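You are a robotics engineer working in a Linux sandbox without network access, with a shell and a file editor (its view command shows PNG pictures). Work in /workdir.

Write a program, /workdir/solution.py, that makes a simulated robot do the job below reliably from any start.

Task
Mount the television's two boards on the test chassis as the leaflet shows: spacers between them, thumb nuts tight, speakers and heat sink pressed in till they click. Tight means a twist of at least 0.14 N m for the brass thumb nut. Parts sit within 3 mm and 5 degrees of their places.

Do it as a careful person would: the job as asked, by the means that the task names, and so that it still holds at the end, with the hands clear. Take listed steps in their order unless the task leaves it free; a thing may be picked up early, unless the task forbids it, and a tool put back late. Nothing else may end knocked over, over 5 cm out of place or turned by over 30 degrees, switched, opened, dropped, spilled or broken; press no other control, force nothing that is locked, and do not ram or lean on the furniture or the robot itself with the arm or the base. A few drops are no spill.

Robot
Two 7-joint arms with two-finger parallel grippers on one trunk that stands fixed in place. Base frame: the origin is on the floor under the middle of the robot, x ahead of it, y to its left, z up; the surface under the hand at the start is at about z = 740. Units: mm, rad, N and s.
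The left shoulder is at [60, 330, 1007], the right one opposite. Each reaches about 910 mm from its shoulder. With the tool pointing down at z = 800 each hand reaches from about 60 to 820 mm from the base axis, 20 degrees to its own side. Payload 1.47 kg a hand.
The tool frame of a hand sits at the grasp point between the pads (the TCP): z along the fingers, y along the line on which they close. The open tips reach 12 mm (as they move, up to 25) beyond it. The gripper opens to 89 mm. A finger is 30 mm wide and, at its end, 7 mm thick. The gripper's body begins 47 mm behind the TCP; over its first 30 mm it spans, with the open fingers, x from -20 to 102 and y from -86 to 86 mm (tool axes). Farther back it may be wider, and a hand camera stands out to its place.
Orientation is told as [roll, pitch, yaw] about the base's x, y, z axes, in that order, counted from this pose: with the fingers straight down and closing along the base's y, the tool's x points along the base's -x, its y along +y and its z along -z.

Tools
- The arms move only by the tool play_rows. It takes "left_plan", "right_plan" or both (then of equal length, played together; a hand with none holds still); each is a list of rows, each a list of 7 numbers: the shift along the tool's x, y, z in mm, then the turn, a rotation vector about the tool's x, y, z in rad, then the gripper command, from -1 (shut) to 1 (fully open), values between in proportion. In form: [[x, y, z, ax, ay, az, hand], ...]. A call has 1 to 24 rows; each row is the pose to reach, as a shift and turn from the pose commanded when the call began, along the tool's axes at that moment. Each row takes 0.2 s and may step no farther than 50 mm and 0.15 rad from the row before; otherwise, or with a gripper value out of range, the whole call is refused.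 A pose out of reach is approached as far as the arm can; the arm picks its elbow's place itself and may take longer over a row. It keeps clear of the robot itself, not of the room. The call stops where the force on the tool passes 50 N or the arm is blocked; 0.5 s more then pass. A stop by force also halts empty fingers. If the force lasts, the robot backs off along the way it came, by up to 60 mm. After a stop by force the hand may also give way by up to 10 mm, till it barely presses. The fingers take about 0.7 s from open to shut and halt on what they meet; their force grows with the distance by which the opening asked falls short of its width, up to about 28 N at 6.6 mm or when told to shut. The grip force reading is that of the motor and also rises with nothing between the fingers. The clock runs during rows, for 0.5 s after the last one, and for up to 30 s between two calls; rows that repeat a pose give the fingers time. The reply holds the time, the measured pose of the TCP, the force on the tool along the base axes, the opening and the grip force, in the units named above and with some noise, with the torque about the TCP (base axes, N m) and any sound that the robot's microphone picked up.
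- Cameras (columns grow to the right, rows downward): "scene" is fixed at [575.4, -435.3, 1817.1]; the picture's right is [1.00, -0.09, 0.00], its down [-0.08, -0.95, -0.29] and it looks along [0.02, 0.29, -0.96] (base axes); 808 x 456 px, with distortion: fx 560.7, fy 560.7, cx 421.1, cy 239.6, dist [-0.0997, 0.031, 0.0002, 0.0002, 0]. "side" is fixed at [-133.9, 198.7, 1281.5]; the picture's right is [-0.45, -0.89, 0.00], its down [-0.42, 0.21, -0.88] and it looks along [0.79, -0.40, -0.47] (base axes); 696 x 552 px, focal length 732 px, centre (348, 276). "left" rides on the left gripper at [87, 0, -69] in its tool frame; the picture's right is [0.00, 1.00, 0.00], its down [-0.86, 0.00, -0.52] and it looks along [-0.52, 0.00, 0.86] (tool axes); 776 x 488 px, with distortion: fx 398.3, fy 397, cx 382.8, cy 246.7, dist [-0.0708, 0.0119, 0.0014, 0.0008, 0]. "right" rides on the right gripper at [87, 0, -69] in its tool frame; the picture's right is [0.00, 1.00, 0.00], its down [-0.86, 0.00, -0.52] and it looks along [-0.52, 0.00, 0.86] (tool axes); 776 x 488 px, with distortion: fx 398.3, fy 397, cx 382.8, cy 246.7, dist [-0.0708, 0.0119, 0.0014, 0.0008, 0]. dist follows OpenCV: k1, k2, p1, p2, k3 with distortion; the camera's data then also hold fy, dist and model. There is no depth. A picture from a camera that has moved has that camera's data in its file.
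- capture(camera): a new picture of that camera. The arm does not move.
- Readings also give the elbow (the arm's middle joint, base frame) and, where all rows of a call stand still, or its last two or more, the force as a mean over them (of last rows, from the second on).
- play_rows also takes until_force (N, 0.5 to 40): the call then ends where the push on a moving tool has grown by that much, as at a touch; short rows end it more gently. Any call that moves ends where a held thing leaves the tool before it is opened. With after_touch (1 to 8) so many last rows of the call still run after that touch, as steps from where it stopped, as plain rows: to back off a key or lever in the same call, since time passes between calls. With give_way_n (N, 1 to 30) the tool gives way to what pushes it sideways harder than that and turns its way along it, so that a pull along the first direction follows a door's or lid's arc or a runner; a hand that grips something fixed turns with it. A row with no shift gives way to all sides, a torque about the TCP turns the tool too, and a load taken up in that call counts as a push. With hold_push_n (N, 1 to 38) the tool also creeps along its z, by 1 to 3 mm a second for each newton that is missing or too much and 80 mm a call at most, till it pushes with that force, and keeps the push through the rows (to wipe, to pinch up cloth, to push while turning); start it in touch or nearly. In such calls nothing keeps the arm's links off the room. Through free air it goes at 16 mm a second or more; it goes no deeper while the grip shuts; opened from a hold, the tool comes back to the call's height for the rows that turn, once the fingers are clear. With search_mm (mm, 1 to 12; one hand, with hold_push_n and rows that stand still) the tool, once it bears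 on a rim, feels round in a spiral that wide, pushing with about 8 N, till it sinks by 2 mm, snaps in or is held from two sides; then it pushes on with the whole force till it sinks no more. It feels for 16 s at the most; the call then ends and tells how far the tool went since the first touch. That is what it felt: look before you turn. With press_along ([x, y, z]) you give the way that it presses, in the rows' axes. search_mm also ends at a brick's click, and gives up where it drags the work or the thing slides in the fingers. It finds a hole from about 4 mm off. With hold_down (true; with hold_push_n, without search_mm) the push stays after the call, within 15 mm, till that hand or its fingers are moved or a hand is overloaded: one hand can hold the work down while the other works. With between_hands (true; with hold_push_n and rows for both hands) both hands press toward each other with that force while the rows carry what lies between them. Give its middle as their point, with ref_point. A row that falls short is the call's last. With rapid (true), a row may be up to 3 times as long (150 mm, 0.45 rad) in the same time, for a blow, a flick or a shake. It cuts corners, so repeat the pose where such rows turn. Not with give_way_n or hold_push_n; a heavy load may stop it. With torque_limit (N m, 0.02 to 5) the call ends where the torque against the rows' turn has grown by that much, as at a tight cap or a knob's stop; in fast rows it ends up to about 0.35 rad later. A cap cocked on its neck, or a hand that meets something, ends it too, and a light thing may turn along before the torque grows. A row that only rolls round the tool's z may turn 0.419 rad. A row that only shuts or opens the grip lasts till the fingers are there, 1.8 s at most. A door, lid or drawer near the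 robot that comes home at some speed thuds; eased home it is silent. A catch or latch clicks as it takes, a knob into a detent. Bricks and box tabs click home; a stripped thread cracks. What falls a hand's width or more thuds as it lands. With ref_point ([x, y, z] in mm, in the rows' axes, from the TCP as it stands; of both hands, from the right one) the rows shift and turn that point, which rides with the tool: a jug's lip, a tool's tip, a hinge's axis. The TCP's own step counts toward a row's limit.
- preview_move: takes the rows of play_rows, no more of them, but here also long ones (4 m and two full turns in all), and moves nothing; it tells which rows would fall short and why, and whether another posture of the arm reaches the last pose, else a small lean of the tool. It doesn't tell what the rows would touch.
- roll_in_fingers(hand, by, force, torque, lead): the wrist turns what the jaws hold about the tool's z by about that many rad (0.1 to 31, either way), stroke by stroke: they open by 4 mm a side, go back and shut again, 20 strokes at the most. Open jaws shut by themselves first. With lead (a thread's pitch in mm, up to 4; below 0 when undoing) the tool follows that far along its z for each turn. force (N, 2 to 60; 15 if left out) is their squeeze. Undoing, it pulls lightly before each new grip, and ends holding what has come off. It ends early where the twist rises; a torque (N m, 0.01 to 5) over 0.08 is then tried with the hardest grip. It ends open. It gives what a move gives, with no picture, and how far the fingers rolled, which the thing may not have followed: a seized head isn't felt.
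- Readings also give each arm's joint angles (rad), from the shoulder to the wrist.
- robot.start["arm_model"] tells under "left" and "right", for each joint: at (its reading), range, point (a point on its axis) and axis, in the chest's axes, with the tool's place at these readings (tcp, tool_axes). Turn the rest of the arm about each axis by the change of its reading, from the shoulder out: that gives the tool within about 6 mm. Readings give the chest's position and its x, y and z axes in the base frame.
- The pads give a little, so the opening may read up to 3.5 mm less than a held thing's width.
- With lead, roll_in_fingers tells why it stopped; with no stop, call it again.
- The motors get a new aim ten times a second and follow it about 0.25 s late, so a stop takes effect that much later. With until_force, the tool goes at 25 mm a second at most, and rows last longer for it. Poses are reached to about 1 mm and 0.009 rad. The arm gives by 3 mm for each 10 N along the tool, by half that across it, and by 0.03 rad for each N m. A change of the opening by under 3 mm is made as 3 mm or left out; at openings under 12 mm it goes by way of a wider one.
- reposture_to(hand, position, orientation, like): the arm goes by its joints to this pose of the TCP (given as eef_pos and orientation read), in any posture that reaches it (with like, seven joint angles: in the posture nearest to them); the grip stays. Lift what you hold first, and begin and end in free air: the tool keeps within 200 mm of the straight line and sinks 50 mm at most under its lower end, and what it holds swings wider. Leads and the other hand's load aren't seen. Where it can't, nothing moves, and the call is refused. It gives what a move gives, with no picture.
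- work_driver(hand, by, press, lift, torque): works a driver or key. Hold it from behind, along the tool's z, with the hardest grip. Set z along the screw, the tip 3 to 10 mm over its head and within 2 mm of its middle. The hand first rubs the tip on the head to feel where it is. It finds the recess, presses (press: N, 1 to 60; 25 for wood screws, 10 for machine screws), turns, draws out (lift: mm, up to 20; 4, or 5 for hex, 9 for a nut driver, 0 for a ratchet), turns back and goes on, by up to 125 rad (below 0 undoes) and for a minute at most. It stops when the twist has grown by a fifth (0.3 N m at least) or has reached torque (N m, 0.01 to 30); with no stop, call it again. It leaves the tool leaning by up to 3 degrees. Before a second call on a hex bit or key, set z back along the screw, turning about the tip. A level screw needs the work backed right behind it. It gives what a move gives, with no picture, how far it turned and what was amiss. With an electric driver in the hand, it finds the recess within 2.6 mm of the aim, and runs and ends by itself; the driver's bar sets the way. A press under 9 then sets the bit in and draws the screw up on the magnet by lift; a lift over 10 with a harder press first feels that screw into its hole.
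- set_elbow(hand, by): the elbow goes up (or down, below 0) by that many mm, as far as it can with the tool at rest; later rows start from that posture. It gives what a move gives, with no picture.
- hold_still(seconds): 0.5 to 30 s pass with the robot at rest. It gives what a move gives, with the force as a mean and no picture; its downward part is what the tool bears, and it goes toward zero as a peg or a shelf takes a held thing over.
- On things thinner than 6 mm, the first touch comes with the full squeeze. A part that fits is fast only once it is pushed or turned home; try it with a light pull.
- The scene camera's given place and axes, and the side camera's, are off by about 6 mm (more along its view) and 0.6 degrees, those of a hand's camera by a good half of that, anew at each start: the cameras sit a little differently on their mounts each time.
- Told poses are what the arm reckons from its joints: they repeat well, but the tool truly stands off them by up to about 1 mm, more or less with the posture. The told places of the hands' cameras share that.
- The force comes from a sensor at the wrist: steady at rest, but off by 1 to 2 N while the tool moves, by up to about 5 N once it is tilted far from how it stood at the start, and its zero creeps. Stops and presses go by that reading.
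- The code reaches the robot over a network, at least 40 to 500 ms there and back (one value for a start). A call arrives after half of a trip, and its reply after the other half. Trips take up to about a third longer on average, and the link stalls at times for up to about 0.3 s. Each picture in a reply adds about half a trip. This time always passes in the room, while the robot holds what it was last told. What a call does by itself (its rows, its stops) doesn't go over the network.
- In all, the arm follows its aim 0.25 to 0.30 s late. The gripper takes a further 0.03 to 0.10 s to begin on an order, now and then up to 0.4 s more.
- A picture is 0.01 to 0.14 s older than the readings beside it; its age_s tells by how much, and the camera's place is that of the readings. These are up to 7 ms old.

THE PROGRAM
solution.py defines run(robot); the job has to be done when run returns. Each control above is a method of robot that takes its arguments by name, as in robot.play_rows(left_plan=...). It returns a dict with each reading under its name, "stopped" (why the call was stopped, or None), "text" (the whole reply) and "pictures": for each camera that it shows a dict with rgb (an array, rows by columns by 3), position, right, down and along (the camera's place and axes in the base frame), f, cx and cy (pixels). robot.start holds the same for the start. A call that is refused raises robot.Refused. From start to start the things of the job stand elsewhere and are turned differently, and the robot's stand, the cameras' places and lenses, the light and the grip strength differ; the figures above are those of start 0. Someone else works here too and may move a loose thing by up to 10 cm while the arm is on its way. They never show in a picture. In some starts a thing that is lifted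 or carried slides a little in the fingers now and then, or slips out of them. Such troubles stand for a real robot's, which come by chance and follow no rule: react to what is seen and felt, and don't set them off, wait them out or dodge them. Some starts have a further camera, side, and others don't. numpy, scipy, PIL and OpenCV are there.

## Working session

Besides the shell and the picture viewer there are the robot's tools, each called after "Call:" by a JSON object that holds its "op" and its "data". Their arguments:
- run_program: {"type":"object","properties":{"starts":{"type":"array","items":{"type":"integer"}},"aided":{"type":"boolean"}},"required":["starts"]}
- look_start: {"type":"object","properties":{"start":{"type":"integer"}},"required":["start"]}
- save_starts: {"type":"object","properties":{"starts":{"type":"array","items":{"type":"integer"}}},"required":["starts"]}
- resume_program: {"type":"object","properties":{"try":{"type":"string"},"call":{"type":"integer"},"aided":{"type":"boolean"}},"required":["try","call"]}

Start 0 reads:
time_s: 0.0
left_eef_pos: [434.5, 160.9, 1041.5]
left_orientation: [0.0, -0.002, 0.0]
left_contact_force: [0.0, 0.0, 0.0]
left_torque: [0.0, 0.0, 0.0]
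left_finger_gap: 88.8
left_gripper_force: 0.0
left_joint angles: [0.691, -0.239, -0.237, 2.072, -0.058, 1.302, -2.665]
left_elbow: [51.8, 352.1, 1304.1]
right_eef_pos: [538.6, -291.9, 1016.7]
right_orientation: [0.0, 0.0, 0.0]
right_contact_force: [0.0, 0.0, 0.0]
right_torque: [0.0, 0.0, 0.0]
right_finger_gap: 88.8
right_gripper_force: 0.0
right_joint angles: [1.847, -0.656, -1.41, 1.848, -0.651, 1.447, -2.569]
right_elbow: [157.0, -481.0, 1244.1]
chest position: [-0.1, 0.1, 1007.2]
chest axes: [[1.0, 0.0, 0.0], [0.0, 1.0, 0.0], [0.0, 0.0, 1.0]]
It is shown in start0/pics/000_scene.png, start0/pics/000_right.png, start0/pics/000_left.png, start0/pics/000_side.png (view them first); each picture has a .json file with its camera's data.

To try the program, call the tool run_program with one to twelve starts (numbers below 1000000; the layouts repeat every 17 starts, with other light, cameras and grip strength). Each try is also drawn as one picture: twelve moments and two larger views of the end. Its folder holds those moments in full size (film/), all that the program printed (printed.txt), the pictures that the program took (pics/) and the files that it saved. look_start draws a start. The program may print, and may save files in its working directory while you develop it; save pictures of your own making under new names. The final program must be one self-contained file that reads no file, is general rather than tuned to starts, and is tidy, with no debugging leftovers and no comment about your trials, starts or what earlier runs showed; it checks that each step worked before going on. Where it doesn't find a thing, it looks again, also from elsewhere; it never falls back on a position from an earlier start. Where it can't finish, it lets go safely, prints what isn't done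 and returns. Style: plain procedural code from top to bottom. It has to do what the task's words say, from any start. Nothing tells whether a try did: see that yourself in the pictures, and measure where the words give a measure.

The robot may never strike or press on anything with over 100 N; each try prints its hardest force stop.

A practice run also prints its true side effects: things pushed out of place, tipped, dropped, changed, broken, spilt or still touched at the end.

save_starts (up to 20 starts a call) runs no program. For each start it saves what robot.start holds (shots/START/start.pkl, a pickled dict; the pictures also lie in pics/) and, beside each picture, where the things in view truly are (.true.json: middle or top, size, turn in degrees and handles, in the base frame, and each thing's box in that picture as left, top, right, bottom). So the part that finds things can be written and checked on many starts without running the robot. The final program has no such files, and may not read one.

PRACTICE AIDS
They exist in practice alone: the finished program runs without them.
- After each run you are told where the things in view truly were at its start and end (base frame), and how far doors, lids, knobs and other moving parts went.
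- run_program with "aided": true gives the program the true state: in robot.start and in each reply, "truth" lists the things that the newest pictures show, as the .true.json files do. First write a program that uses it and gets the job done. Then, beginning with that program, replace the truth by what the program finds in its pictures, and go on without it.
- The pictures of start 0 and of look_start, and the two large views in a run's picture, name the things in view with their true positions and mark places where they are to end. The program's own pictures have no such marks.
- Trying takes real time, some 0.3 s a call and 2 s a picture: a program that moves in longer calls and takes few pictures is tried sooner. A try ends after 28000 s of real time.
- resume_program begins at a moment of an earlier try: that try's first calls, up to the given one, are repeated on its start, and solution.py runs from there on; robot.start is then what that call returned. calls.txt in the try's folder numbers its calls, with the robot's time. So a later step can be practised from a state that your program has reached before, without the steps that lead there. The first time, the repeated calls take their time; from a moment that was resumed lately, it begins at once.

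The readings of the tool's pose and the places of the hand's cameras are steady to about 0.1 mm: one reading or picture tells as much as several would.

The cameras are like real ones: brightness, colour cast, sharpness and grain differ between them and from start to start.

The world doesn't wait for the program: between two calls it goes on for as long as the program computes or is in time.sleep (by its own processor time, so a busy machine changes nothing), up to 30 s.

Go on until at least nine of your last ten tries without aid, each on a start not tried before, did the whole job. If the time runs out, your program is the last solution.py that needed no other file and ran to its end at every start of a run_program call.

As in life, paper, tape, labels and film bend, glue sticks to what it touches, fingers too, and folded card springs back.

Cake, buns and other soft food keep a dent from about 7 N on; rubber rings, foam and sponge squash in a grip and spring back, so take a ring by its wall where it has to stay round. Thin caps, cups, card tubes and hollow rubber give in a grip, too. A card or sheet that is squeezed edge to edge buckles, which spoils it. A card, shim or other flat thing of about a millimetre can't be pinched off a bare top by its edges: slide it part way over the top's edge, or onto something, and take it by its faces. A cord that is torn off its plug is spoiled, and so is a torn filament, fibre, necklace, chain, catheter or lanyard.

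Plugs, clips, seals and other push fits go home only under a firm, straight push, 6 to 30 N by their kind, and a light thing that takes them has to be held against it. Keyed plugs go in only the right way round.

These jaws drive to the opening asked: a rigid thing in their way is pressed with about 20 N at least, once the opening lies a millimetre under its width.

```bash
cd /workdir; ls -laR . | head -50; nproc; free -g; python3 --version
```

```text
.:
total 16
drwxr-xr-x  4 agent agent 4096 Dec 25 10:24 .
drwxr-xr-x 22 root  root  4096 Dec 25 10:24 ..
drwxr-xr-x  2 agent agent 4096 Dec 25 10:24 pics
drwxr-xr-x  3 agent agent 4096 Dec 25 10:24 start0

./pics:
total 8
drwxr-xr-x 2 agent agent 4096 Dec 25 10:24 .
drwxr-xr-x 4 agent agent 4096 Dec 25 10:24 ..

./start0:
total 12
drwxr-xr-x 3 agent agent 4096 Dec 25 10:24 .
drwxr-xr-x 4 agent agent 4096 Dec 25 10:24 ..
drwxr-xr-x 2 agent agent 4096 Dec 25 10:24 pics

./start0/pics:
total 2228
drwxr-xr-x 2 agent agent   4096 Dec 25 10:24 .
drwxr-xr-x 3 agent agent   4096 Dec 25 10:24 ..
-rw-r--r-- 1 agent agent    272 Jan  1  1970 000_left.json
-rw-r--r-- 1 agent agent 515284 Jan  1  1970 000_left.png
-rw-r--r-- 1 agent agent    272 Jan  1  1970 000_right.json
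-rw-r--r-- 1 agent agent 508187 Jan  1  1970 000_right.png
-rw-r--r-- 1 agent agent    273 Jan  1  1970 000_scene.json
-rw-r--r-- 1 agent agent 609670 Jan  1  1970 000_scene.png
-rw-r--r-- 1 agent agent    197 Jan  1  1970 000_side.json
-rw-r--r-- 1 agent agent 616034 Jan  1  1970 000_side.png
2
               total        used        free      shared  buff/cache   available
Mem:               3           0           3           0           0           3
Swap:              0           0           0
Python 3.13.15
```

View /workdir/start0/pics/000_scene.png

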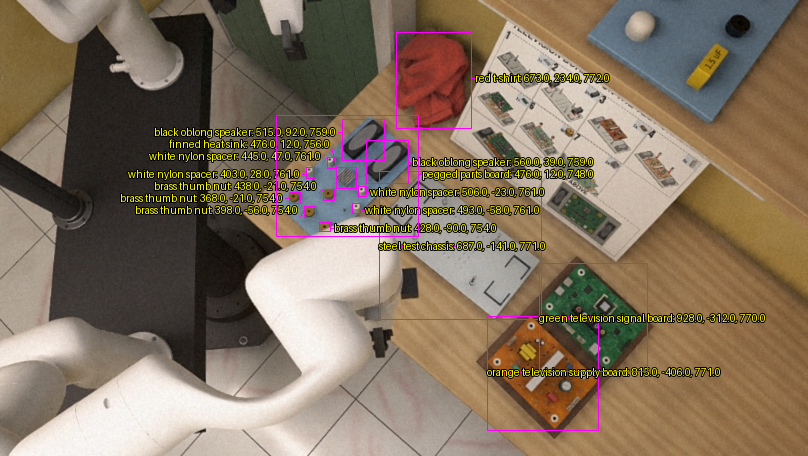

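View /workdir/start0/pics/000_right.png

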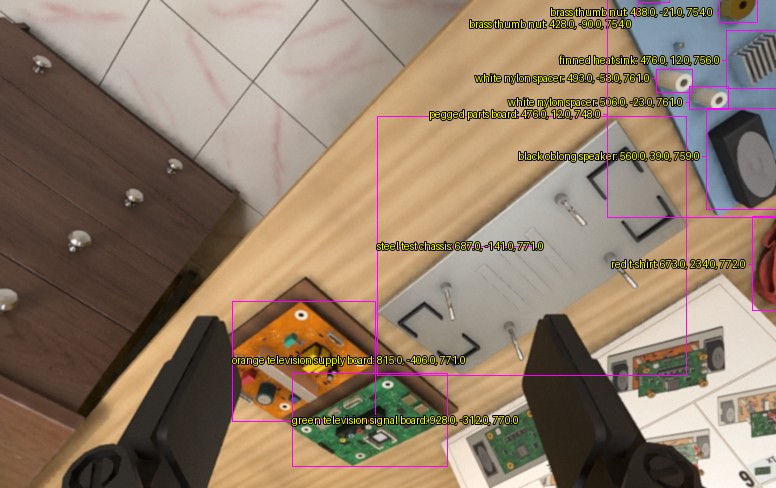

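View /workdir/start0/pics/000_left.png

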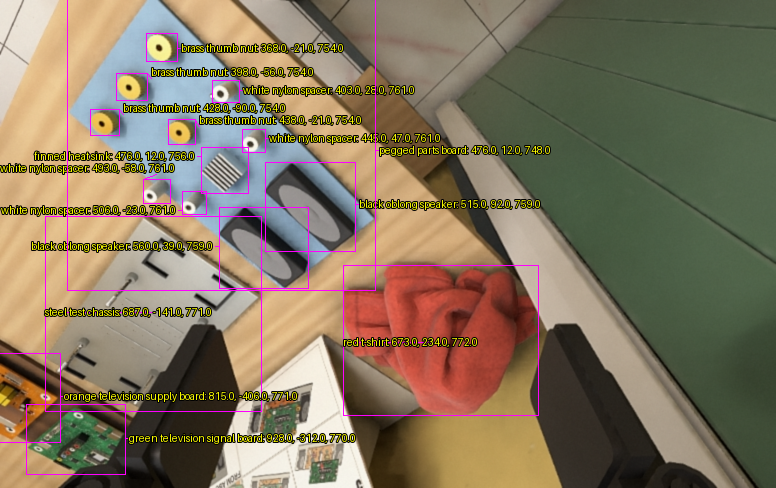

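View /workdir/start0/pics/000_side.png

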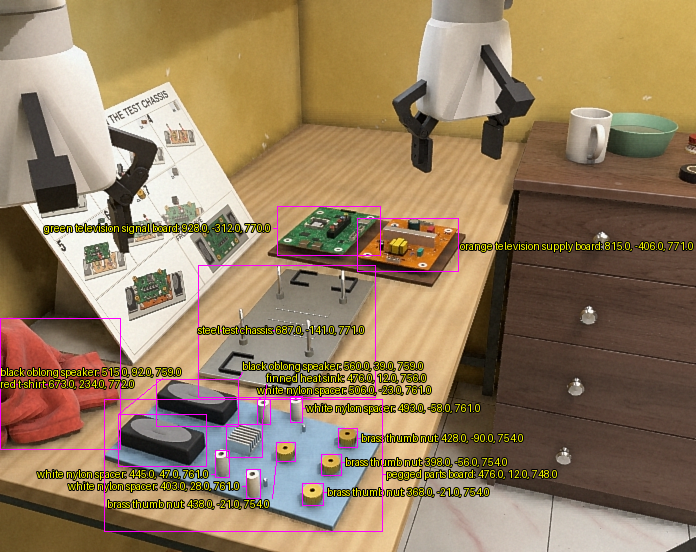

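Call:
{"op": "save_starts", "data": {"starts": [0,1,2,3,4,5,6,7,8,9,10,11,12,13,14,15,16]}}

```text
shots/0: start.pkl, pics/000_scene.true.json, pics/000_right.true.json, pics/000_left.true.json, pics/000_side.true.json
shots/1: start.pkl, pics/000_scene.true.json, pics/000_right.true.json, pics/000_left.true.json, pics/000_side.true.json
shots/2: start.pkl, pics/000_scene.true.json, pics/000_right.true.json, pics/000_left.true.json, pics/000_side.true.json
shots/3: start.pkl, pics/000_scene.true.json, pics/000_right.true.json, pics/000_left.true.json, pics/000_side.true.json
shots/4: start.pkl, pics/000_scene.true.json, pics/000_right.true.json, pics/000_left.true.json, pics/000_side.true.json
shots/5: start.pkl, pics/000_scene.true.json, pics/000_right.true.json, pics/000_left.true.json, pics/000_side.true.json
shots/6: start.pkl, pics/000_scene.true.json, pics/000_right.true.json, pics/000_left.true.json, pics/000_side.true.json
shots/7: start.pkl, pics/000_scene.true.json, pics/000_right.true.json, pics/000_left.true.json, pics/000_side.true.json
shots/8: start.pkl, pics/000_scene.true.json, pics/000_right.true.json, pics/000_left.true.json, pics/000_side.true.json
shots/9: start.pkl, pics/000_scene.true.json, pics/000_right.true.json, pics/000_left.true.json, pics/000_side.true.json
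shots/10: start.pkl, pics/000_scene.true.json, pics/000_right.true.json, pics/000_left.true.json, pics/000_side.true.json
shots/11: start.pkl, pics/000_scene.true.json, pics/000_right.true.json, pics/000_left.true.json, pics/000_side.true.json
shots/12: start.pkl, pics/000_scene.true.json, pics/000_right.true.json, pics/000_left.true.json, pics/000_side.true.json
shots/13: start.pkl, pics/000_scene.true.json, pics/000_right.true.json, pics/000_left.true.json, pics/000_side.true.json
shots/14: start.pkl, pics/000_scene.true.json, pics/000_right.true.json, pics/000_left.true.json, pics/000_side.true.json
shots/15: start.pkl, pics/000_scene.true.json, pics/000_right.true.json, pics/000_left.true.json, pics/000_side.true.json
shots/16: start.pkl, pics/000_scene.true.json, pics/000_right.true.json, pics/000_left.true.json, pics/000_side.true.json
```

```bash
cd /workdir; cat start0/pics/*.json; ls -R shots | head -40; pip list 2>/dev/null
```

```text
{"position": [347.4, 161.0, 1109.6], "right": [-0.0013, 1.0, -0.0006], "down": [0.8548, 0.0014, 0.5189], "along": [0.5189, 0.0001, -0.8548], "f": 398.3, "cx": 382.8, "cy": 246.7, "fy": 397.0, "dist": [-0.0708, 0.0119, 0.0014, 0.0008, 0], "model": "radial", "age_s": 0.022}{"position": [451.4, -291.7, 1086.8], "right": [0.0002, 1.0, 0.0002], "down": [0.8554, -0.0002, 0.5181], "along": [0.5181, 0.0001, -0.8554], "f": 398.3, "cx": 382.8, "cy": 246.7, "fy": 397.0, "dist": [-0.0708, 0.0119, 0.0014, 0.0008, 0], "model": "radial", "age_s": 0.023}{"position": [575.4, -435.3, 1817.1], "right": [0.9963, -0.086, 0.0], "down": [-0.0824, -0.9542, -0.2875], "along": [0.0247, 0.2864, -0.9578], "f": 560.7, "cx": 421.1, "cy": 239.6, "fy": 560.7, "dist": [-0.0997, 0.031, 0.0002, 0.0002, 0], "model": "radial", "age_s": 0.024}{"position": [-133.9,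 198.7, 1281.5], "right": [-0.449, -0.8935, 0.0], "down": [-0.4195, 0.2108, -0.8829], "along": [0.7889, -0.3965, -0.4695], "f": 731.8, "cx": 348.0, "cy": 276.0, "age_s": 0.024}shots:
0
1
10
11
12
13
14
15
16
2
3
4
5
6
7
8
9

shots/0:
pics
start.pkl

shots/0/pics:
000_left.json
000_left.png
000_left.true.json
000_right.json
000_right.png
000_right.true.json
000_scene.json
000_scene.png
000_scene.true.json
000_side.json
000_side.png
000_side.true.json

shots/1:
pics
start.pkl
```

```bash
cd /workdir; cat > dev_layout.py <<'E'
import pickle, json, numpy as np
for s in range(17):
    d=pickle.load(open(f'shots/{s}/start.pkl','rb'))
    things={}
    import glob
    seen=[]
    for f in sorted(glob.glob(f'shots/{s}/pics/*.true.json')):
        for t in json.load(open(f))['things']:
            key=(t['name'],tuple(t['centre']))
            if key not in things: things[key]=t
    print('=== start',s, list(d['pictures']), 'L',d['left_eef_pos'],d['left_orientation'],'R',d['right_eef_pos'],d['right_orientation'],'chest',d['chest position'], 'scene',d['pictures']['scene']['position'], d['pictures']['scene']['rgb'].shape, d['pictures']['left']['rgb'].shape,d['pictures']['left']['f'])
    for k,t in things.items():
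        if 'nut' in k[0] or 'spacer' in k[0]:
            continue
        print('   ',t['name'],t['centre'],t.get('size'),t.get('yaw'),t.get('foot_top_z'))
    print('    nuts',[(k[1],t['size']) for k,t in things.items() if 'nut' in k[0]][:1], sum('nut' in k[0] for k in things), 'spacers',[(k[1],t['size']) for k,t in things.items() if 'spacer' in k[0]][:1],sum('spacer' in k[0] for k in things))
E
python3 dev_layout.py
```

```text
=== start 0 ['scene', 'right', 'left', 'side'] L [434.5, 160.9, 1041.5] [0.0, -0.002, 0.0] R [538.6, -291.9, 1016.7] [0.0, 0.0, 0.0] chest [-0.1, 0.1, 1007.2] scene [ 575.4 -435.3 1817.1] (456, 808, 3) (488, 776, 3) 398.3
    steel test chassis [687.0, -141.0, 771.0] [300.0, 150.0, 62.0] -45.0 [740.0, 802.0]
    orange television supply board [815.0, -406.0, 771.0] [170.0, 120.0, 22.0] -50.0 [760.0, 782.0]
    green television signal board [928.0, -312.0, 770.0] [170.0, 120.0, 20.0] -50.0 [760.0, 780.0]
    finned heat sink [476.0, 12.0, 756.0] [28.0, 28.0, 16.0] -49.0 [748.0, 764.0]
    black oblong speaker [515.0, 92.0, 759.0] [34.0, 90.0, 22.0] -49.0 [748.0, 770.0]
    black oblong speaker [560.0, 39.0, 759.0] [34.0, 90.0, 22.0] -49.0 [748.0, 770.0]
    pegged parts board [476.0, 12.0, 748.0] [140.0, 270.0, 17.0] -49.0 [740.0, 757.0]
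    red t-shirt [673.0, 234.0, 772.0] None None None
    nuts [((438.0, -21.0, 754.0), [20.0, 20.0, 13.0])] 4 spacers [((445.0, 47.0, 761.0), [13.0, 13.0, 26.0])] 4
=== start 1 ['scene', 'right', 'left', 'side'] L [436.2, 308.5, 1014.5] [-0.002, -0.002, 0.002] R [377.8, -103.5, 1085.0] [0.002, 0.0, -0.002] chest [0.0, -0.1, 1006.9] scene [ 575.1 -353.8 1811.7] (456, 808, 3) (488, 776, 3) 398.3
    steel test chassis [676.0, 6.0, 771.0] [300.0, 150.0, 62.0] -39.0 [740.0, 802.0]
    orange television supply board [794.0, -325.0, 771.0] [170.0, 120.0, 22.0] -43.0 [760.0, 782.0]
    green television signal board [893.0, -218.0, 770.0] [170.0, 120.0, 20.0] -43.0 [760.0, 780.0]
    finned heat sink [433.0, 112.0, 756.0] [28.0, 28.0, 16.0] -47.0 [748.0, 764.0]
    black oblong speaker [469.0, 194.0, 759.0] [34.0, 90.0, 22.0] -47.0 [748.0, 770.0]
    black oblong speaker [517.0, 142.0, 759.0] [34.0, 90.0, 22.0] -47.0 [748.0, 770.0]
    red t-shirt [638.0, 340.0, 772.0] None None None
    pegged parts board [433.0, 112.0, 748.0] [140.0, 270.0, 17.0] -47.0 [740.0, 757.0]
    nuts [((396.0, 78.0, 754.0), [20.0, 20.0, 13.0])] 4 spacers [((402.0, 146.0, 761.0), [13.0, 13.0, 26.0])] 4
=== start 2 ['scene', 'right', 'left', 'side'] L [458.6, 294.4, 1040.6] [0.0, -0.002, -0.002] R [454.8, -85.5, 1001.5] [0.002, 0.0, 0.0] chest [-0.0, 0.0, 1006.9] scene [ 676.9 -861.  1467.4] (456, 808, 3) (488, 776, 3) 398.3
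    steel test chassis [695.0, -2.0, 771.0] [300.0, 150.0, 62.0] -47.0 [740.0, 802.0]
    orange television supply board [790.0, -306.0, 771.0] [170.0, 120.0, 22.0] -51.0 [760.0, 782.0]
    green television signal board [903.0, -213.0, 770.0] [170.0, 120.0, 20.0] -51.0 [760.0, 780.0]
    finned heat sink [437.0, 118.0, 756.0] [28.0, 28.0, 16.0] -48.0 [748.0, 764.0]
    black oblong speaker [474.0, 199.0, 759.0] [34.0, 90.0, 22.0] -48.0 [748.0, 770.0]
    black oblong speaker [521.0, 147.0, 759.0] [34.0, 90.0, 22.0] -48.0 [748.0, 770.0]
    red t-shirt [638.0, 340.0, 772.0] None None None
    pegged parts board [437.0, 118.0, 748.0] [140.0, 270.0, 17.0] -48.0 [740.0, 757.0]
    nuts [((400.0, 84.0, 754.0), [20.0, 20.0, 13.0])] 4 spacers [((406.0, 152.0, 761.0), [13.0, 13.0, 26.0])] 4
=== start 3 ['scene', 'right', 'left', 'side'] L [467.7, 438.5, 992.4] [0.0, 0.0, 0.002] R [388.7, -46.5, 1074.3] [0.0, 0.0, 0.0] chest [0.1, -0.1, 1006.9] scene [ 494.3 -329.4 1824.8] (456, 808, 3) (488, 776, 3) 398.3
    steel test chassis [658.0, 35.0, 771.0] [300.0, 150.0, 62.0] -48.0 [740.0, 802.0]
    orange television supply board [794.0, -289.0, 771.0] [170.0, 120.0, 22.0] -44.0 [760.0, 782.0]
    green television signal board [894.0, -183.0, 770.0] [170.0, 120.0, 20.0] -44.0 [760.0, 780.0]
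    finned heat sink [446.0, 189.0, 756.0] [28.0, 28.0, 16.0] -42.0 [748.0, 764.0]
    black oblong speaker [475.0, 274.0, 759.0] [34.0, 90.0, 22.0] -42.0 [748.0, 770.0]
    black oblong speaker [528.0, 217.0, 759.0] [34.0, 90.0, 22.0] 17.0 [748.0, 770.0]
    red t-shirt [638.0, 410.0, 772.0] None None None
    pegged parts board [446.0, 189.0, 748.0] [140.0, 270.0, 17.0] -42.0 [740.0, 757.0]
    nuts [((420.0, 147.0, 754.0), [20.0, 20.0, 13.0])] 4 spacers [((412.0, 220.0, 761.0), [13.0, 13.0, 26.0])] 4
=== start 4 ['scene', 'right', 'left', 'side'] L [387.7, 253.2, 1087.4] [0.0, 0.0, 0.0] R [460.3, -46.4, 988.3] [0.0, 0.0, 0.0] chest [0.0, 0.1, 1006.9] scene [ -47.7  257.9 1464.8] (456, 808, 3) (488, 776, 3) 398.3
    steel test chassis [667.0, -11.0, 771.0] [300.0, 150.0, 62.0] -58.0 [740.0, 802.0]
    orange television supply board [801.0, -342.0, 771.0] [170.0, 120.0, 22.0] -39.0 [760.0, 782.0]
    green television signal board [893.0, -229.0, 770.0] [170.0, 120.0, 20.0] -39.0 [760.0, 780.0]
    finned heat sink [449.0, 131.0, 756.0] [28.0, 28.0, 16.0] -45.0 [748.0, 764.0]
    black oblong speaker [482.0, 214.0, 759.0] [34.0, 90.0, 22.0] -45.0 [748.0, 770.0]
    black oblong speaker [532.0, 164.0, 759.0] [34.0, 90.0, 22.0] -45.0 [748.0, 770.0]
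    pegged parts board [449.0, 131.0, 748.0] [140.0, 270.0, 17.0] -45.0 [740.0, 757.0]
    light switch rocker [766.0, 342.0, 1193.0] None None None
    nuts [((414.0, 95.0, 754.0), [20.0, 20.0, 13.0])] 4 spacers [((416.0, 163.0, 761.0), [13.0, 13.0, 26.0])] 4
=== start 5 ['scene', 'right', 'left', 'side'] L [360.3, 290.4, 1086.0] [0.0, 0.001, 0.0] R [461.6, -37.2, 996.3] [0.0, -0.002, 0.0] chest [-0.0, 0.1, 1007.2] scene [ 947.1 -882.1 1154.3] (456, 808, 3) (488, 776, 3) 398.3
    steel test chassis [716.0, 25.0, 771.0] [300.0, 150.0, 62.0] -45.0 [740.0, 802.0]
    orange television supply board [820.0, -263.0, 771.0] [170.0, 120.0, 22.0] -42.0 [760.0, 782.0]
    green television signal board [919.0, -155.0, 770.0] [170.0, 120.0, 20.0] -42.0 [760.0, 780.0]
    finned heat sink [476.0, 152.0, 756.0] [28.0, 28.0, 16.0] -46.0 [748.0, 764.0]
    black oblong speaker [512.0, 234.0, 759.0] [34.0, 90.0, 22.0] -46.0 [748.0, 770.0]
    black oblong speaker [560.0, 183.0, 759.0] [34.0, 90.0, 22.0] -46.0 [748.0, 770.0]
    pegged parts board [476.0, 152.0, 748.0] [140.0, 270.0, 17.0] -46.0 [740.0, 757.0]
    nuts [((440.0, 118.0, 754.0), [20.0, 20.0, 13.0])] 4 spacers [((445.0, 186.0, 761.0), [13.0, 13.0, 26.0])] 4
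=== start 6 ['scene', 'right', 'left', 'side'] L [403.5, 226.1, 1082.7] [0.0, 0.0, 0.0] R [435.7, -155.8, 1036.7] [0.0, 0.0, 0.0] chest [-0.1, -0.1, 1007.0] scene [-216.9  217.  1097.6] (456, 808, 3) (488, 776, 3) 398.3
    steel test chassis [719.0, -47.0, 771.0] [300.0, 150.0, 62.0] -40.0 [740.0, 802.0]
    orange television supply board [816.0, -357.0, 771.0] [170.0, 120.0, 22.0] -41.0 [760.0, 782.0]
    green television signal board [912.0, -247.0, 770.0] [170.0, 120.0, 20.0] -41.0 [760.0, 780.0]
    finned heat sink [484.0, 95.0, 756.0] [28.0, 28.0, 16.0] -45.0 [748.0, 764.0]
    black oblong speaker [518.0, 178.0, 759.0] [34.0, 90.0, 22.0] -45.0 [748.0, 770.0]
    black oblong speaker [586.0, 134.0, 759.0] [34.0, 90.0, 22.0] 3.0 [748.0, 770.0]
    pegged parts board [484.0, 95.0, 748.0] [140.0, 270.0, 17.0] -45.0 [740.0, 757.0]
    red t-shirt [673.0, 304.0, 772.0] None None None
    nuts [((449.0, 60.0, 754.0), [20.0, 20.0, 13.0])] 4 spacers [((452.0, 128.0, 761.0), [13.0, 13.0, 26.0])] 4
=== start 7 ['scene', 'right', 'left', 'side'] L [433.4, 312.9, 1012.2] [-0.002, 0.0, 0.002] R [458.9, -62.1, 1035.0] [0.0, 0.0, 0.0] chest [0.1, -0.0, 1007.0] scene [ 550.8 -867.6 1452.7] (456, 808, 3) (488, 776, 3) 398.3
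    steel test chassis [653.0, -35.0, 771.0] [300.0, 150.0, 62.0] -56.0 [740.0, 802.0]
    orange television supply board [810.0, -343.0, 771.0] [170.0, 120.0, 22.0] -37.0 [760.0, 782.0]
    green television signal board [898.0, -226.0, 770.0] [170.0, 120.0, 20.0] -37.0 [760.0, 780.0]
    finned heat sink [449.0, 131.0, 756.0] [28.0, 28.0, 16.0] -45.0 [748.0, 764.0]
    black oblong speaker [482.0, 214.0, 759.0] [34.0, 90.0, 22.0] -45.0 [748.0, 770.0]
    black oblong speaker [532.0, 164.0, 759.0] [34.0, 90.0, 22.0] -45.0 [748.0, 770.0]
    red t-shirt [638.0, 340.0, 772.0] None None None
    pegged parts board [449.0, 131.0, 748.0] [140.0, 270.0, 17.0] -45.0 [740.0, 757.0]
    nuts [((414.0, 95.0, 754.0), [20.0, 20.0, 13.0])] 4 spacers [((416.0, 163.0, 761.0), [13.0, 13.0, 26.0])] 4
=== start 8 ['scene', 'right', 'left', 'side'] L [356.2, 295.1, 1068.4] [0.0, 0.0, 0.0] R [391.0, -25.6, 1076.1] [0.0, 0.0, 0.0] chest [-0.0, -0.2, 1006.8] scene [ 592.3   25.6 1844.9] (456, 808, 3) (488, 776, 3) 398.3
    steel test chassis [654.0, 41.0, 771.0] [300.0, 150.0, 62.0] -39.0 [740.0, 802.0]
    orange television supply board [804.0, -233.0, 771.0] [170.0, 120.0, 22.0] -46.0 [760.0, 782.0]
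    green television signal board [908.0, -131.0, 770.0] [170.0, 120.0, 20.0] -46.0 [760.0, 780.0]
    finned heat sink [461.0, 197.0, 756.0] [28.0, 28.0, 16.0] -47.0 [748.0, 764.0]
    black oblong speaker [498.0, 279.0, 759.0] [34.0, 90.0, 22.0] -47.0 [748.0, 770.0]
    black oblong speaker [545.0, 227.0, 759.0] [34.0, 90.0, 22.0] -47.0 [748.0, 770.0]
    pegged parts board [461.0, 197.0, 748.0] [140.0, 270.0, 17.0] -47.0 [740.0, 757.0]
    red t-shirt [638.0, 410.0, 772.0] None None None
    nuts [((425.0, 163.0, 754.0), [20.0, 20.0, 13.0])] 4 spacers [((430.0, 231.0, 761.0), [13.0, 13.0, 26.0])] 4
=== start 9 ['scene', 'right', 'left', 'side'] L [373.1, 273.3, 1087.7] [0.0, 0.0, -0.002] R [482.9, -105.0, 1011.3] [0.0, 0.0, 0.0] chest [-0.1, 0.0, 1007.2] scene [ 629.4 -826.7 1518.4] (456, 808, 3) (488, 776, 3) 398.3
    steel test chassis [676.0, 12.0, 771.0] [300.0, 150.0, 62.0] -44.0 [740.0, 802.0]
    orange television supply board [811.0, -344.0, 771.0] [170.0, 120.0, 22.0] -32.0 [760.0, 782.0]
    green television signal board [889.0, -221.0, 770.0] [170.0, 120.0, 20.0] -32.0 [760.0, 780.0]
    finned heat sink [437.0, 116.0, 756.0] [28.0, 28.0, 16.0] -43.0 [748.0, 764.0]
    black oblong speaker [467.0, 200.0, 759.0] [34.0, 90.0, 22.0] -43.0 [748.0, 770.0]
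    black oblong speaker [519.0, 152.0, 759.0] [34.0, 90.0, 22.0] -43.0 [748.0, 770.0]
    pegged parts board [437.0, 116.0, 748.0] [140.0, 270.0, 17.0] -43.0 [740.0, 757.0]
    red t-shirt [638.0, 340.0, 772.0] None None None
    nuts [((403.0, 79.0, 754.0), [20.0, 20.0, 13.0])] 4 spacers [((404.0, 147.0, 761.0), [13.0, 13.0, 26.0])] 4
=== start 10 ['scene', 'right', 'left', 'side'] L [399.7, 232.7, 1055.3] [0.0, 0.0, -0.002] R [453.2, -90.8, 1035.7] [0.0, 0.0, 0.0] chest [-0.0, -0.0, 1007.0] scene [ 287.9   70.  1772.4] (456, 808, 3) (488, 776, 3) 398.3
    steel test chassis [701.0, -37.0, 771.0] [300.0, 150.0, 62.0] -44.0 [740.0, 802.0]
    orange television supply board [811.0, -367.0, 771.0] [170.0, 120.0, 22.0] -49.0 [760.0, 782.0]
    green television signal board [921.0, -271.0, 770.0] [170.0, 120.0, 20.0] -49.0 [760.0, 780.0]
    finned heat sink [481.0, 93.0, 756.0] [28.0, 28.0, 16.0] -45.0 [748.0, 764.0]
    black oblong speaker [514.0, 176.0, 759.0] [34.0, 90.0, 22.0] -45.0 [748.0, 770.0]
    black oblong speaker [564.0, 126.0, 759.0] [34.0, 90.0, 22.0] -45.0 [748.0, 770.0]
    pegged parts board [481.0, 93.0, 748.0] [140.0, 270.0, 17.0] -45.0 [740.0, 757.0]
    red t-shirt [673.0, 304.0, 772.0] None None None
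    nuts [((446.0, 57.0, 754.0), [20.0, 20.0, 13.0])] 4 spacers [((449.0, 125.0, 761.0), [13.0, 13.0, 26.0])] 4
=== start 11 ['scene', 'right', 'left', 'side'] L [471.8, 422.7, 1088.1] [0.0, -0.001, -0.002] R [461.3, -36.8, 1020.7] [0.0, 0.0, 0.0] chest [0.0, -0.1, 1007.3] scene [   7.6   73.3 1689.6] (456, 808, 3) (488, 776, 3) 398.3
    steel test chassis [689.0, -4.0, 771.0] [300.0, 150.0, 62.0] -44.0 [740.0, 802.0]
    orange television supply board [826.0, -320.0, 771.0] [170.0, 120.0, 22.0] -42.0 [760.0, 782.0]
    green television signal board [924.0, -212.0, 770.0] [170.0, 120.0, 20.0] -42.0 [760.0, 780.0]
    finned heat sink [484.0, 160.0, 756.0] [28.0, 28.0, 16.0] -43.0 [748.0, 764.0]
    black oblong speaker [514.0, 244.0, 759.0] [34.0, 90.0, 22.0] -43.0 [748.0, 770.0]
    black oblong speaker [565.0, 196.0, 759.0] [34.0, 90.0, 22.0] -43.0 [748.0, 770.0]
    pegged parts board [484.0, 160.0, 748.0] [140.0, 270.0, 17.0] -43.0 [740.0, 757.0]
    red t-shirt [673.0, 375.0, 772.0] None None None
    nuts [((449.0, 124.0, 754.0), [20.0, 20.0, 13.0])] 4 spacers [((450.0, 192.0, 761.0), [13.0, 13.0, 26.0])] 4
=== start 12 ['scene', 'right', 'left', 'side'] L [434.0, 242.1, 1058.3] [0.0, 0.0, 0.0] R [428.3, -174.3, 1056.8] [-0.003, -0.001, 0.004] chest [0.0, -0.1, 1006.8] scene [ 189.9 -295.7 1821.4] (456, 808, 3) (488, 776, 3) 398.3
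    steel test chassis [482.0, -163.0, 771.0] [300.0, 150.0, 62.0] -90.0 [740.0, 802.0]
    orange television supply board [362.0, -495.0, 771.0] [170.0, 120.0, 22.0] -91.0 [760.0, 782.0]
    green television signal board [508.0, -497.0, 770.0] [170.0, 120.0, 20.0] -91.0 [760.0, 780.0]
    finned heat sink [459.0, 77.0, 756.0] [28.0, 28.0, 16.0] -91.0 [748.0, 764.0]
    black oblong speaker [542.0, 110.0, 759.0] [34.0, 90.0, 22.0] -91.0 [748.0, 770.0]
    black oblong speaker [540.0, 40.0, 759.0] [34.0, 90.0, 22.0] -91.0 [748.0, 770.0]
    pegged parts board [459.0, 77.0, 748.0] [140.0, 270.0, 17.0] -91.0 [740.0, 757.0]
    white spinner cap [595.0, -264.0, 1378.0] [24.0, 24.0, 21.0] -90.0 [1368.0, 1389.0]
    nuts [((409.0, 78.0, 754.0), [20.0, 20.0, 13.0])] 4 spacers [((460.0, 123.0, 761.0), [13.0, 13.0, 26.0])] 4
=== start 13 ['scene', 'right', 'left', 'side'] L [379.3, 264.6, 1082.4] [0.0, 0.0, 0.0] R [449.9, -107.8, 1054.0] [0.0, 0.0, 0.0] chest [-0.1, -0.1, 1007.1] scene [ 721.3 -904.3 1274.5] (456, 808, 3) (488, 776, 3) 398.3
    steel test chassis [691.0, 21.0, 771.0] [300.0, 150.0, 62.0] -40.0 [740.0, 802.0]
    orange television supply board [825.0, -303.0, 771.0] [170.0, 120.0, 22.0] -39.0 [760.0, 782.0]
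    green television signal board [916.0, -189.0, 770.0] [170.0, 120.0, 20.0] -39.0 [760.0, 780.0]
    finned heat sink [484.0, 166.0, 756.0] [28.0, 28.0, 16.0] -45.0 [748.0, 764.0]
    black oblong speaker [518.0, 249.0, 759.0] [34.0, 90.0, 22.0] -45.0 [748.0, 770.0]
    black oblong speaker [567.0, 199.0, 759.0] [34.0, 90.0, 22.0] -45.0 [748.0, 770.0]
    pegged parts board [484.0, 166.0, 748.0] [140.0, 270.0, 17.0] -45.0 [740.0, 757.0]
    red t-shirt [673.0, 375.0, 772.0] None None None
    nuts [((449.0, 131.0, 754.0), [20.0, 20.0, 13.0])] 4 spacers [((452.0, 199.0, 761.0), [13.0, 13.0, 26.0])] 4
=== start 14 ['scene', 'right', 'left', 'side'] L [402.1, 228.9, 1081.0] [0.0, 0.0, 0.0] R [377.2, -106.5, 1087.4] [0.0, 0.0, 0.0] chest [0.1, -0.1, 1006.9] scene [ 491.5 -281.1 1841.4] (456, 808, 3) (488, 776, 3) 398.3
    steel test chassis [713.0, -34.0, 771.0] [300.0, 150.0, 62.0] -47.0 [740.0, 802.0]
    orange television supply board [833.0, -350.0, 771.0] [170.0, 120.0, 22.0] -43.0 [760.0, 782.0]
    green television signal board [933.0, -244.0, 770.0] [170.0, 120.0, 20.0] -43.0 [760.0, 780.0]
    finned heat sink [472.0, 74.0, 756.0] [28.0, 28.0, 16.0] -48.0 [748.0, 764.0]
    black oblong speaker [509.0, 154.0, 759.0] [34.0, 90.0, 22.0] -48.0 [748.0, 770.0]
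    black oblong speaker [556.0, 102.0, 759.0] [34.0, 90.0, 22.0] -48.0 [748.0, 770.0]
    pegged parts board [472.0, 74.0, 748.0] [140.0, 270.0, 17.0] -48.0 [740.0, 757.0]
    red t-shirt [673.0, 304.0, 772.0] None None None
    nuts [((434.0, 40.0, 754.0), [20.0, 20.0, 13.0])] 4 spacers [((441.0, 108.0, 761.0), [13.0, 13.0, 26.0])] 4
=== start 15 ['scene', 'right', 'left', 'side'] L [414.7, 205.2, 1046.8] [0.0, 0.0, 0.0] R [483.5, -232.2, 999.3] [0.0, 0.0, 0.0] chest [0.0, -0.1, 1007.0] scene [-372.3  220.8 1657.5] (456, 808, 3) (488, 776, 3) 398.3
    steel test chassis [691.0, -149.0, 771.0] [300.0, 150.0, 62.0] -47.0 [740.0, 802.0]
    orange television supply board [843.0, -429.0, 771.0] [170.0, 120.0, 22.0] -42.0 [760.0, 782.0]
    green television signal board [940.0, -320.0, 770.0] [170.0, 120.0, 20.0] -42.0 [760.0, 780.0]
    finned heat sink [487.0, 18.0, 756.0] [28.0, 28.0, 16.0] -48.0 [748.0, 764.0]
    black oblong speaker [525.0, 99.0, 759.0] [34.0, 90.0, 22.0] -48.0 [748.0, 770.0]
    black oblong speaker [571.0, 46.0, 759.0] [34.0, 90.0, 22.0] -48.0 [748.0, 770.0]
    pegged parts board [487.0, 18.0, 748.0] [140.0, 270.0, 17.0] -48.0 [740.0, 757.0]
    red t-shirt [673.0, 234.0, 772.0] None None None
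    nuts [((449.0, -15.0, 754.0), [20.0, 20.0, 13.0])] 4 spacers [((456.0, 52.0, 761.0), [13.0, 13.0, 26.0])] 4
=== start 16 ['scene', 'right', 'left', 'side'] L [431.3, 167.6, 1033.1] [0.0, 0.002, 0.0] R [564.1, -204.0, 981.0] [0.0, 0.0, 0.0] chest [-0.1, -0.0, 1007.0] scene [ 380.7 -392.6 1789.1] (456, 808, 3) (488, 776, 3) 398.3
    steel test chassis [712.0, -120.0, 771.0] [300.0, 150.0, 62.0] -48.0 [740.0, 802.0]
    orange television supply board [835.0, -414.0, 771.0] [170.0, 120.0, 22.0] -42.0 [760.0, 782.0]
    green television signal board [932.0, -305.0, 770.0] [170.0, 120.0, 20.0] -42.0 [760.0, 780.0]
    finned heat sink [484.0, 20.0, 756.0] [28.0, 28.0, 16.0] -46.0 [748.0, 764.0]
    black oblong speaker [519.0, 102.0, 759.0] [34.0, 90.0, 22.0] -46.0 [748.0, 770.0]
    black oblong speaker [564.0, 39.0, 759.0] [34.0, 90.0, 22.0] 78.0 [748.0, 770.0]
    pegged parts board [484.0, 20.0, 748.0] [140.0, 270.0, 17.0] -46.0 [740.0, 757.0]
    red t-shirt [673.0, 234.0, 772.0] None None None
    nuts [((448.0, -15.0, 754.0), [20.0, 20.0, 13.0])] 4 spacers [((452.0, 53.0, 761.0), [13.0, 13.0, 26.0])] 4
```

```bash
cd /workdir; mkdir -p v; cat > dev_mont.py <<'E'
import cv2, numpy as np, sys
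def mont(files, out, cols=3, w=640):
    ims=[]
    for f in files:
        im=cv2.imread(f) if isinstance(f,str) else f
        h=int(im.shape[0]*w/im.shape[1])
        im=cv2.resize(im,(w,h),interpolation=cv2.INTER_AREA if w<im.shape[1] else cv2.INTER_CUBIC)
        ims.append(im)
    H=max(i.shape[0] for i in ims)
    ims=[np.pad(i,((0,H-i.shape[0]),(0,0),(0,0))) for i in ims]
    while len(ims)%cols: ims.append(np.zeros_like(ims[0]))
    cv2.imwrite(out,np.vstack([np.hstack(ims[i:i+cols]) for i in range(0,len(ims),cols)]))
if __name__=='__main__':
    mont(sys.argv[4:],sys.argv[1],int(sys.argv[2]),int(sys.argv[3]))
E
python3 dev_mont.py v/scenes_a.png 3 660 $(for s in 1 2 3 4 5 6 7 8 9; do echo shots/$s/pics/000_scene.png; done)
python3 dev_mont.py v/scenes_b.png 3 660 $(for s in 0 10 11 12 13 14 15 16; do echo shots/$s/pics/000_scene.png; done)
```

```text
(no output)
```

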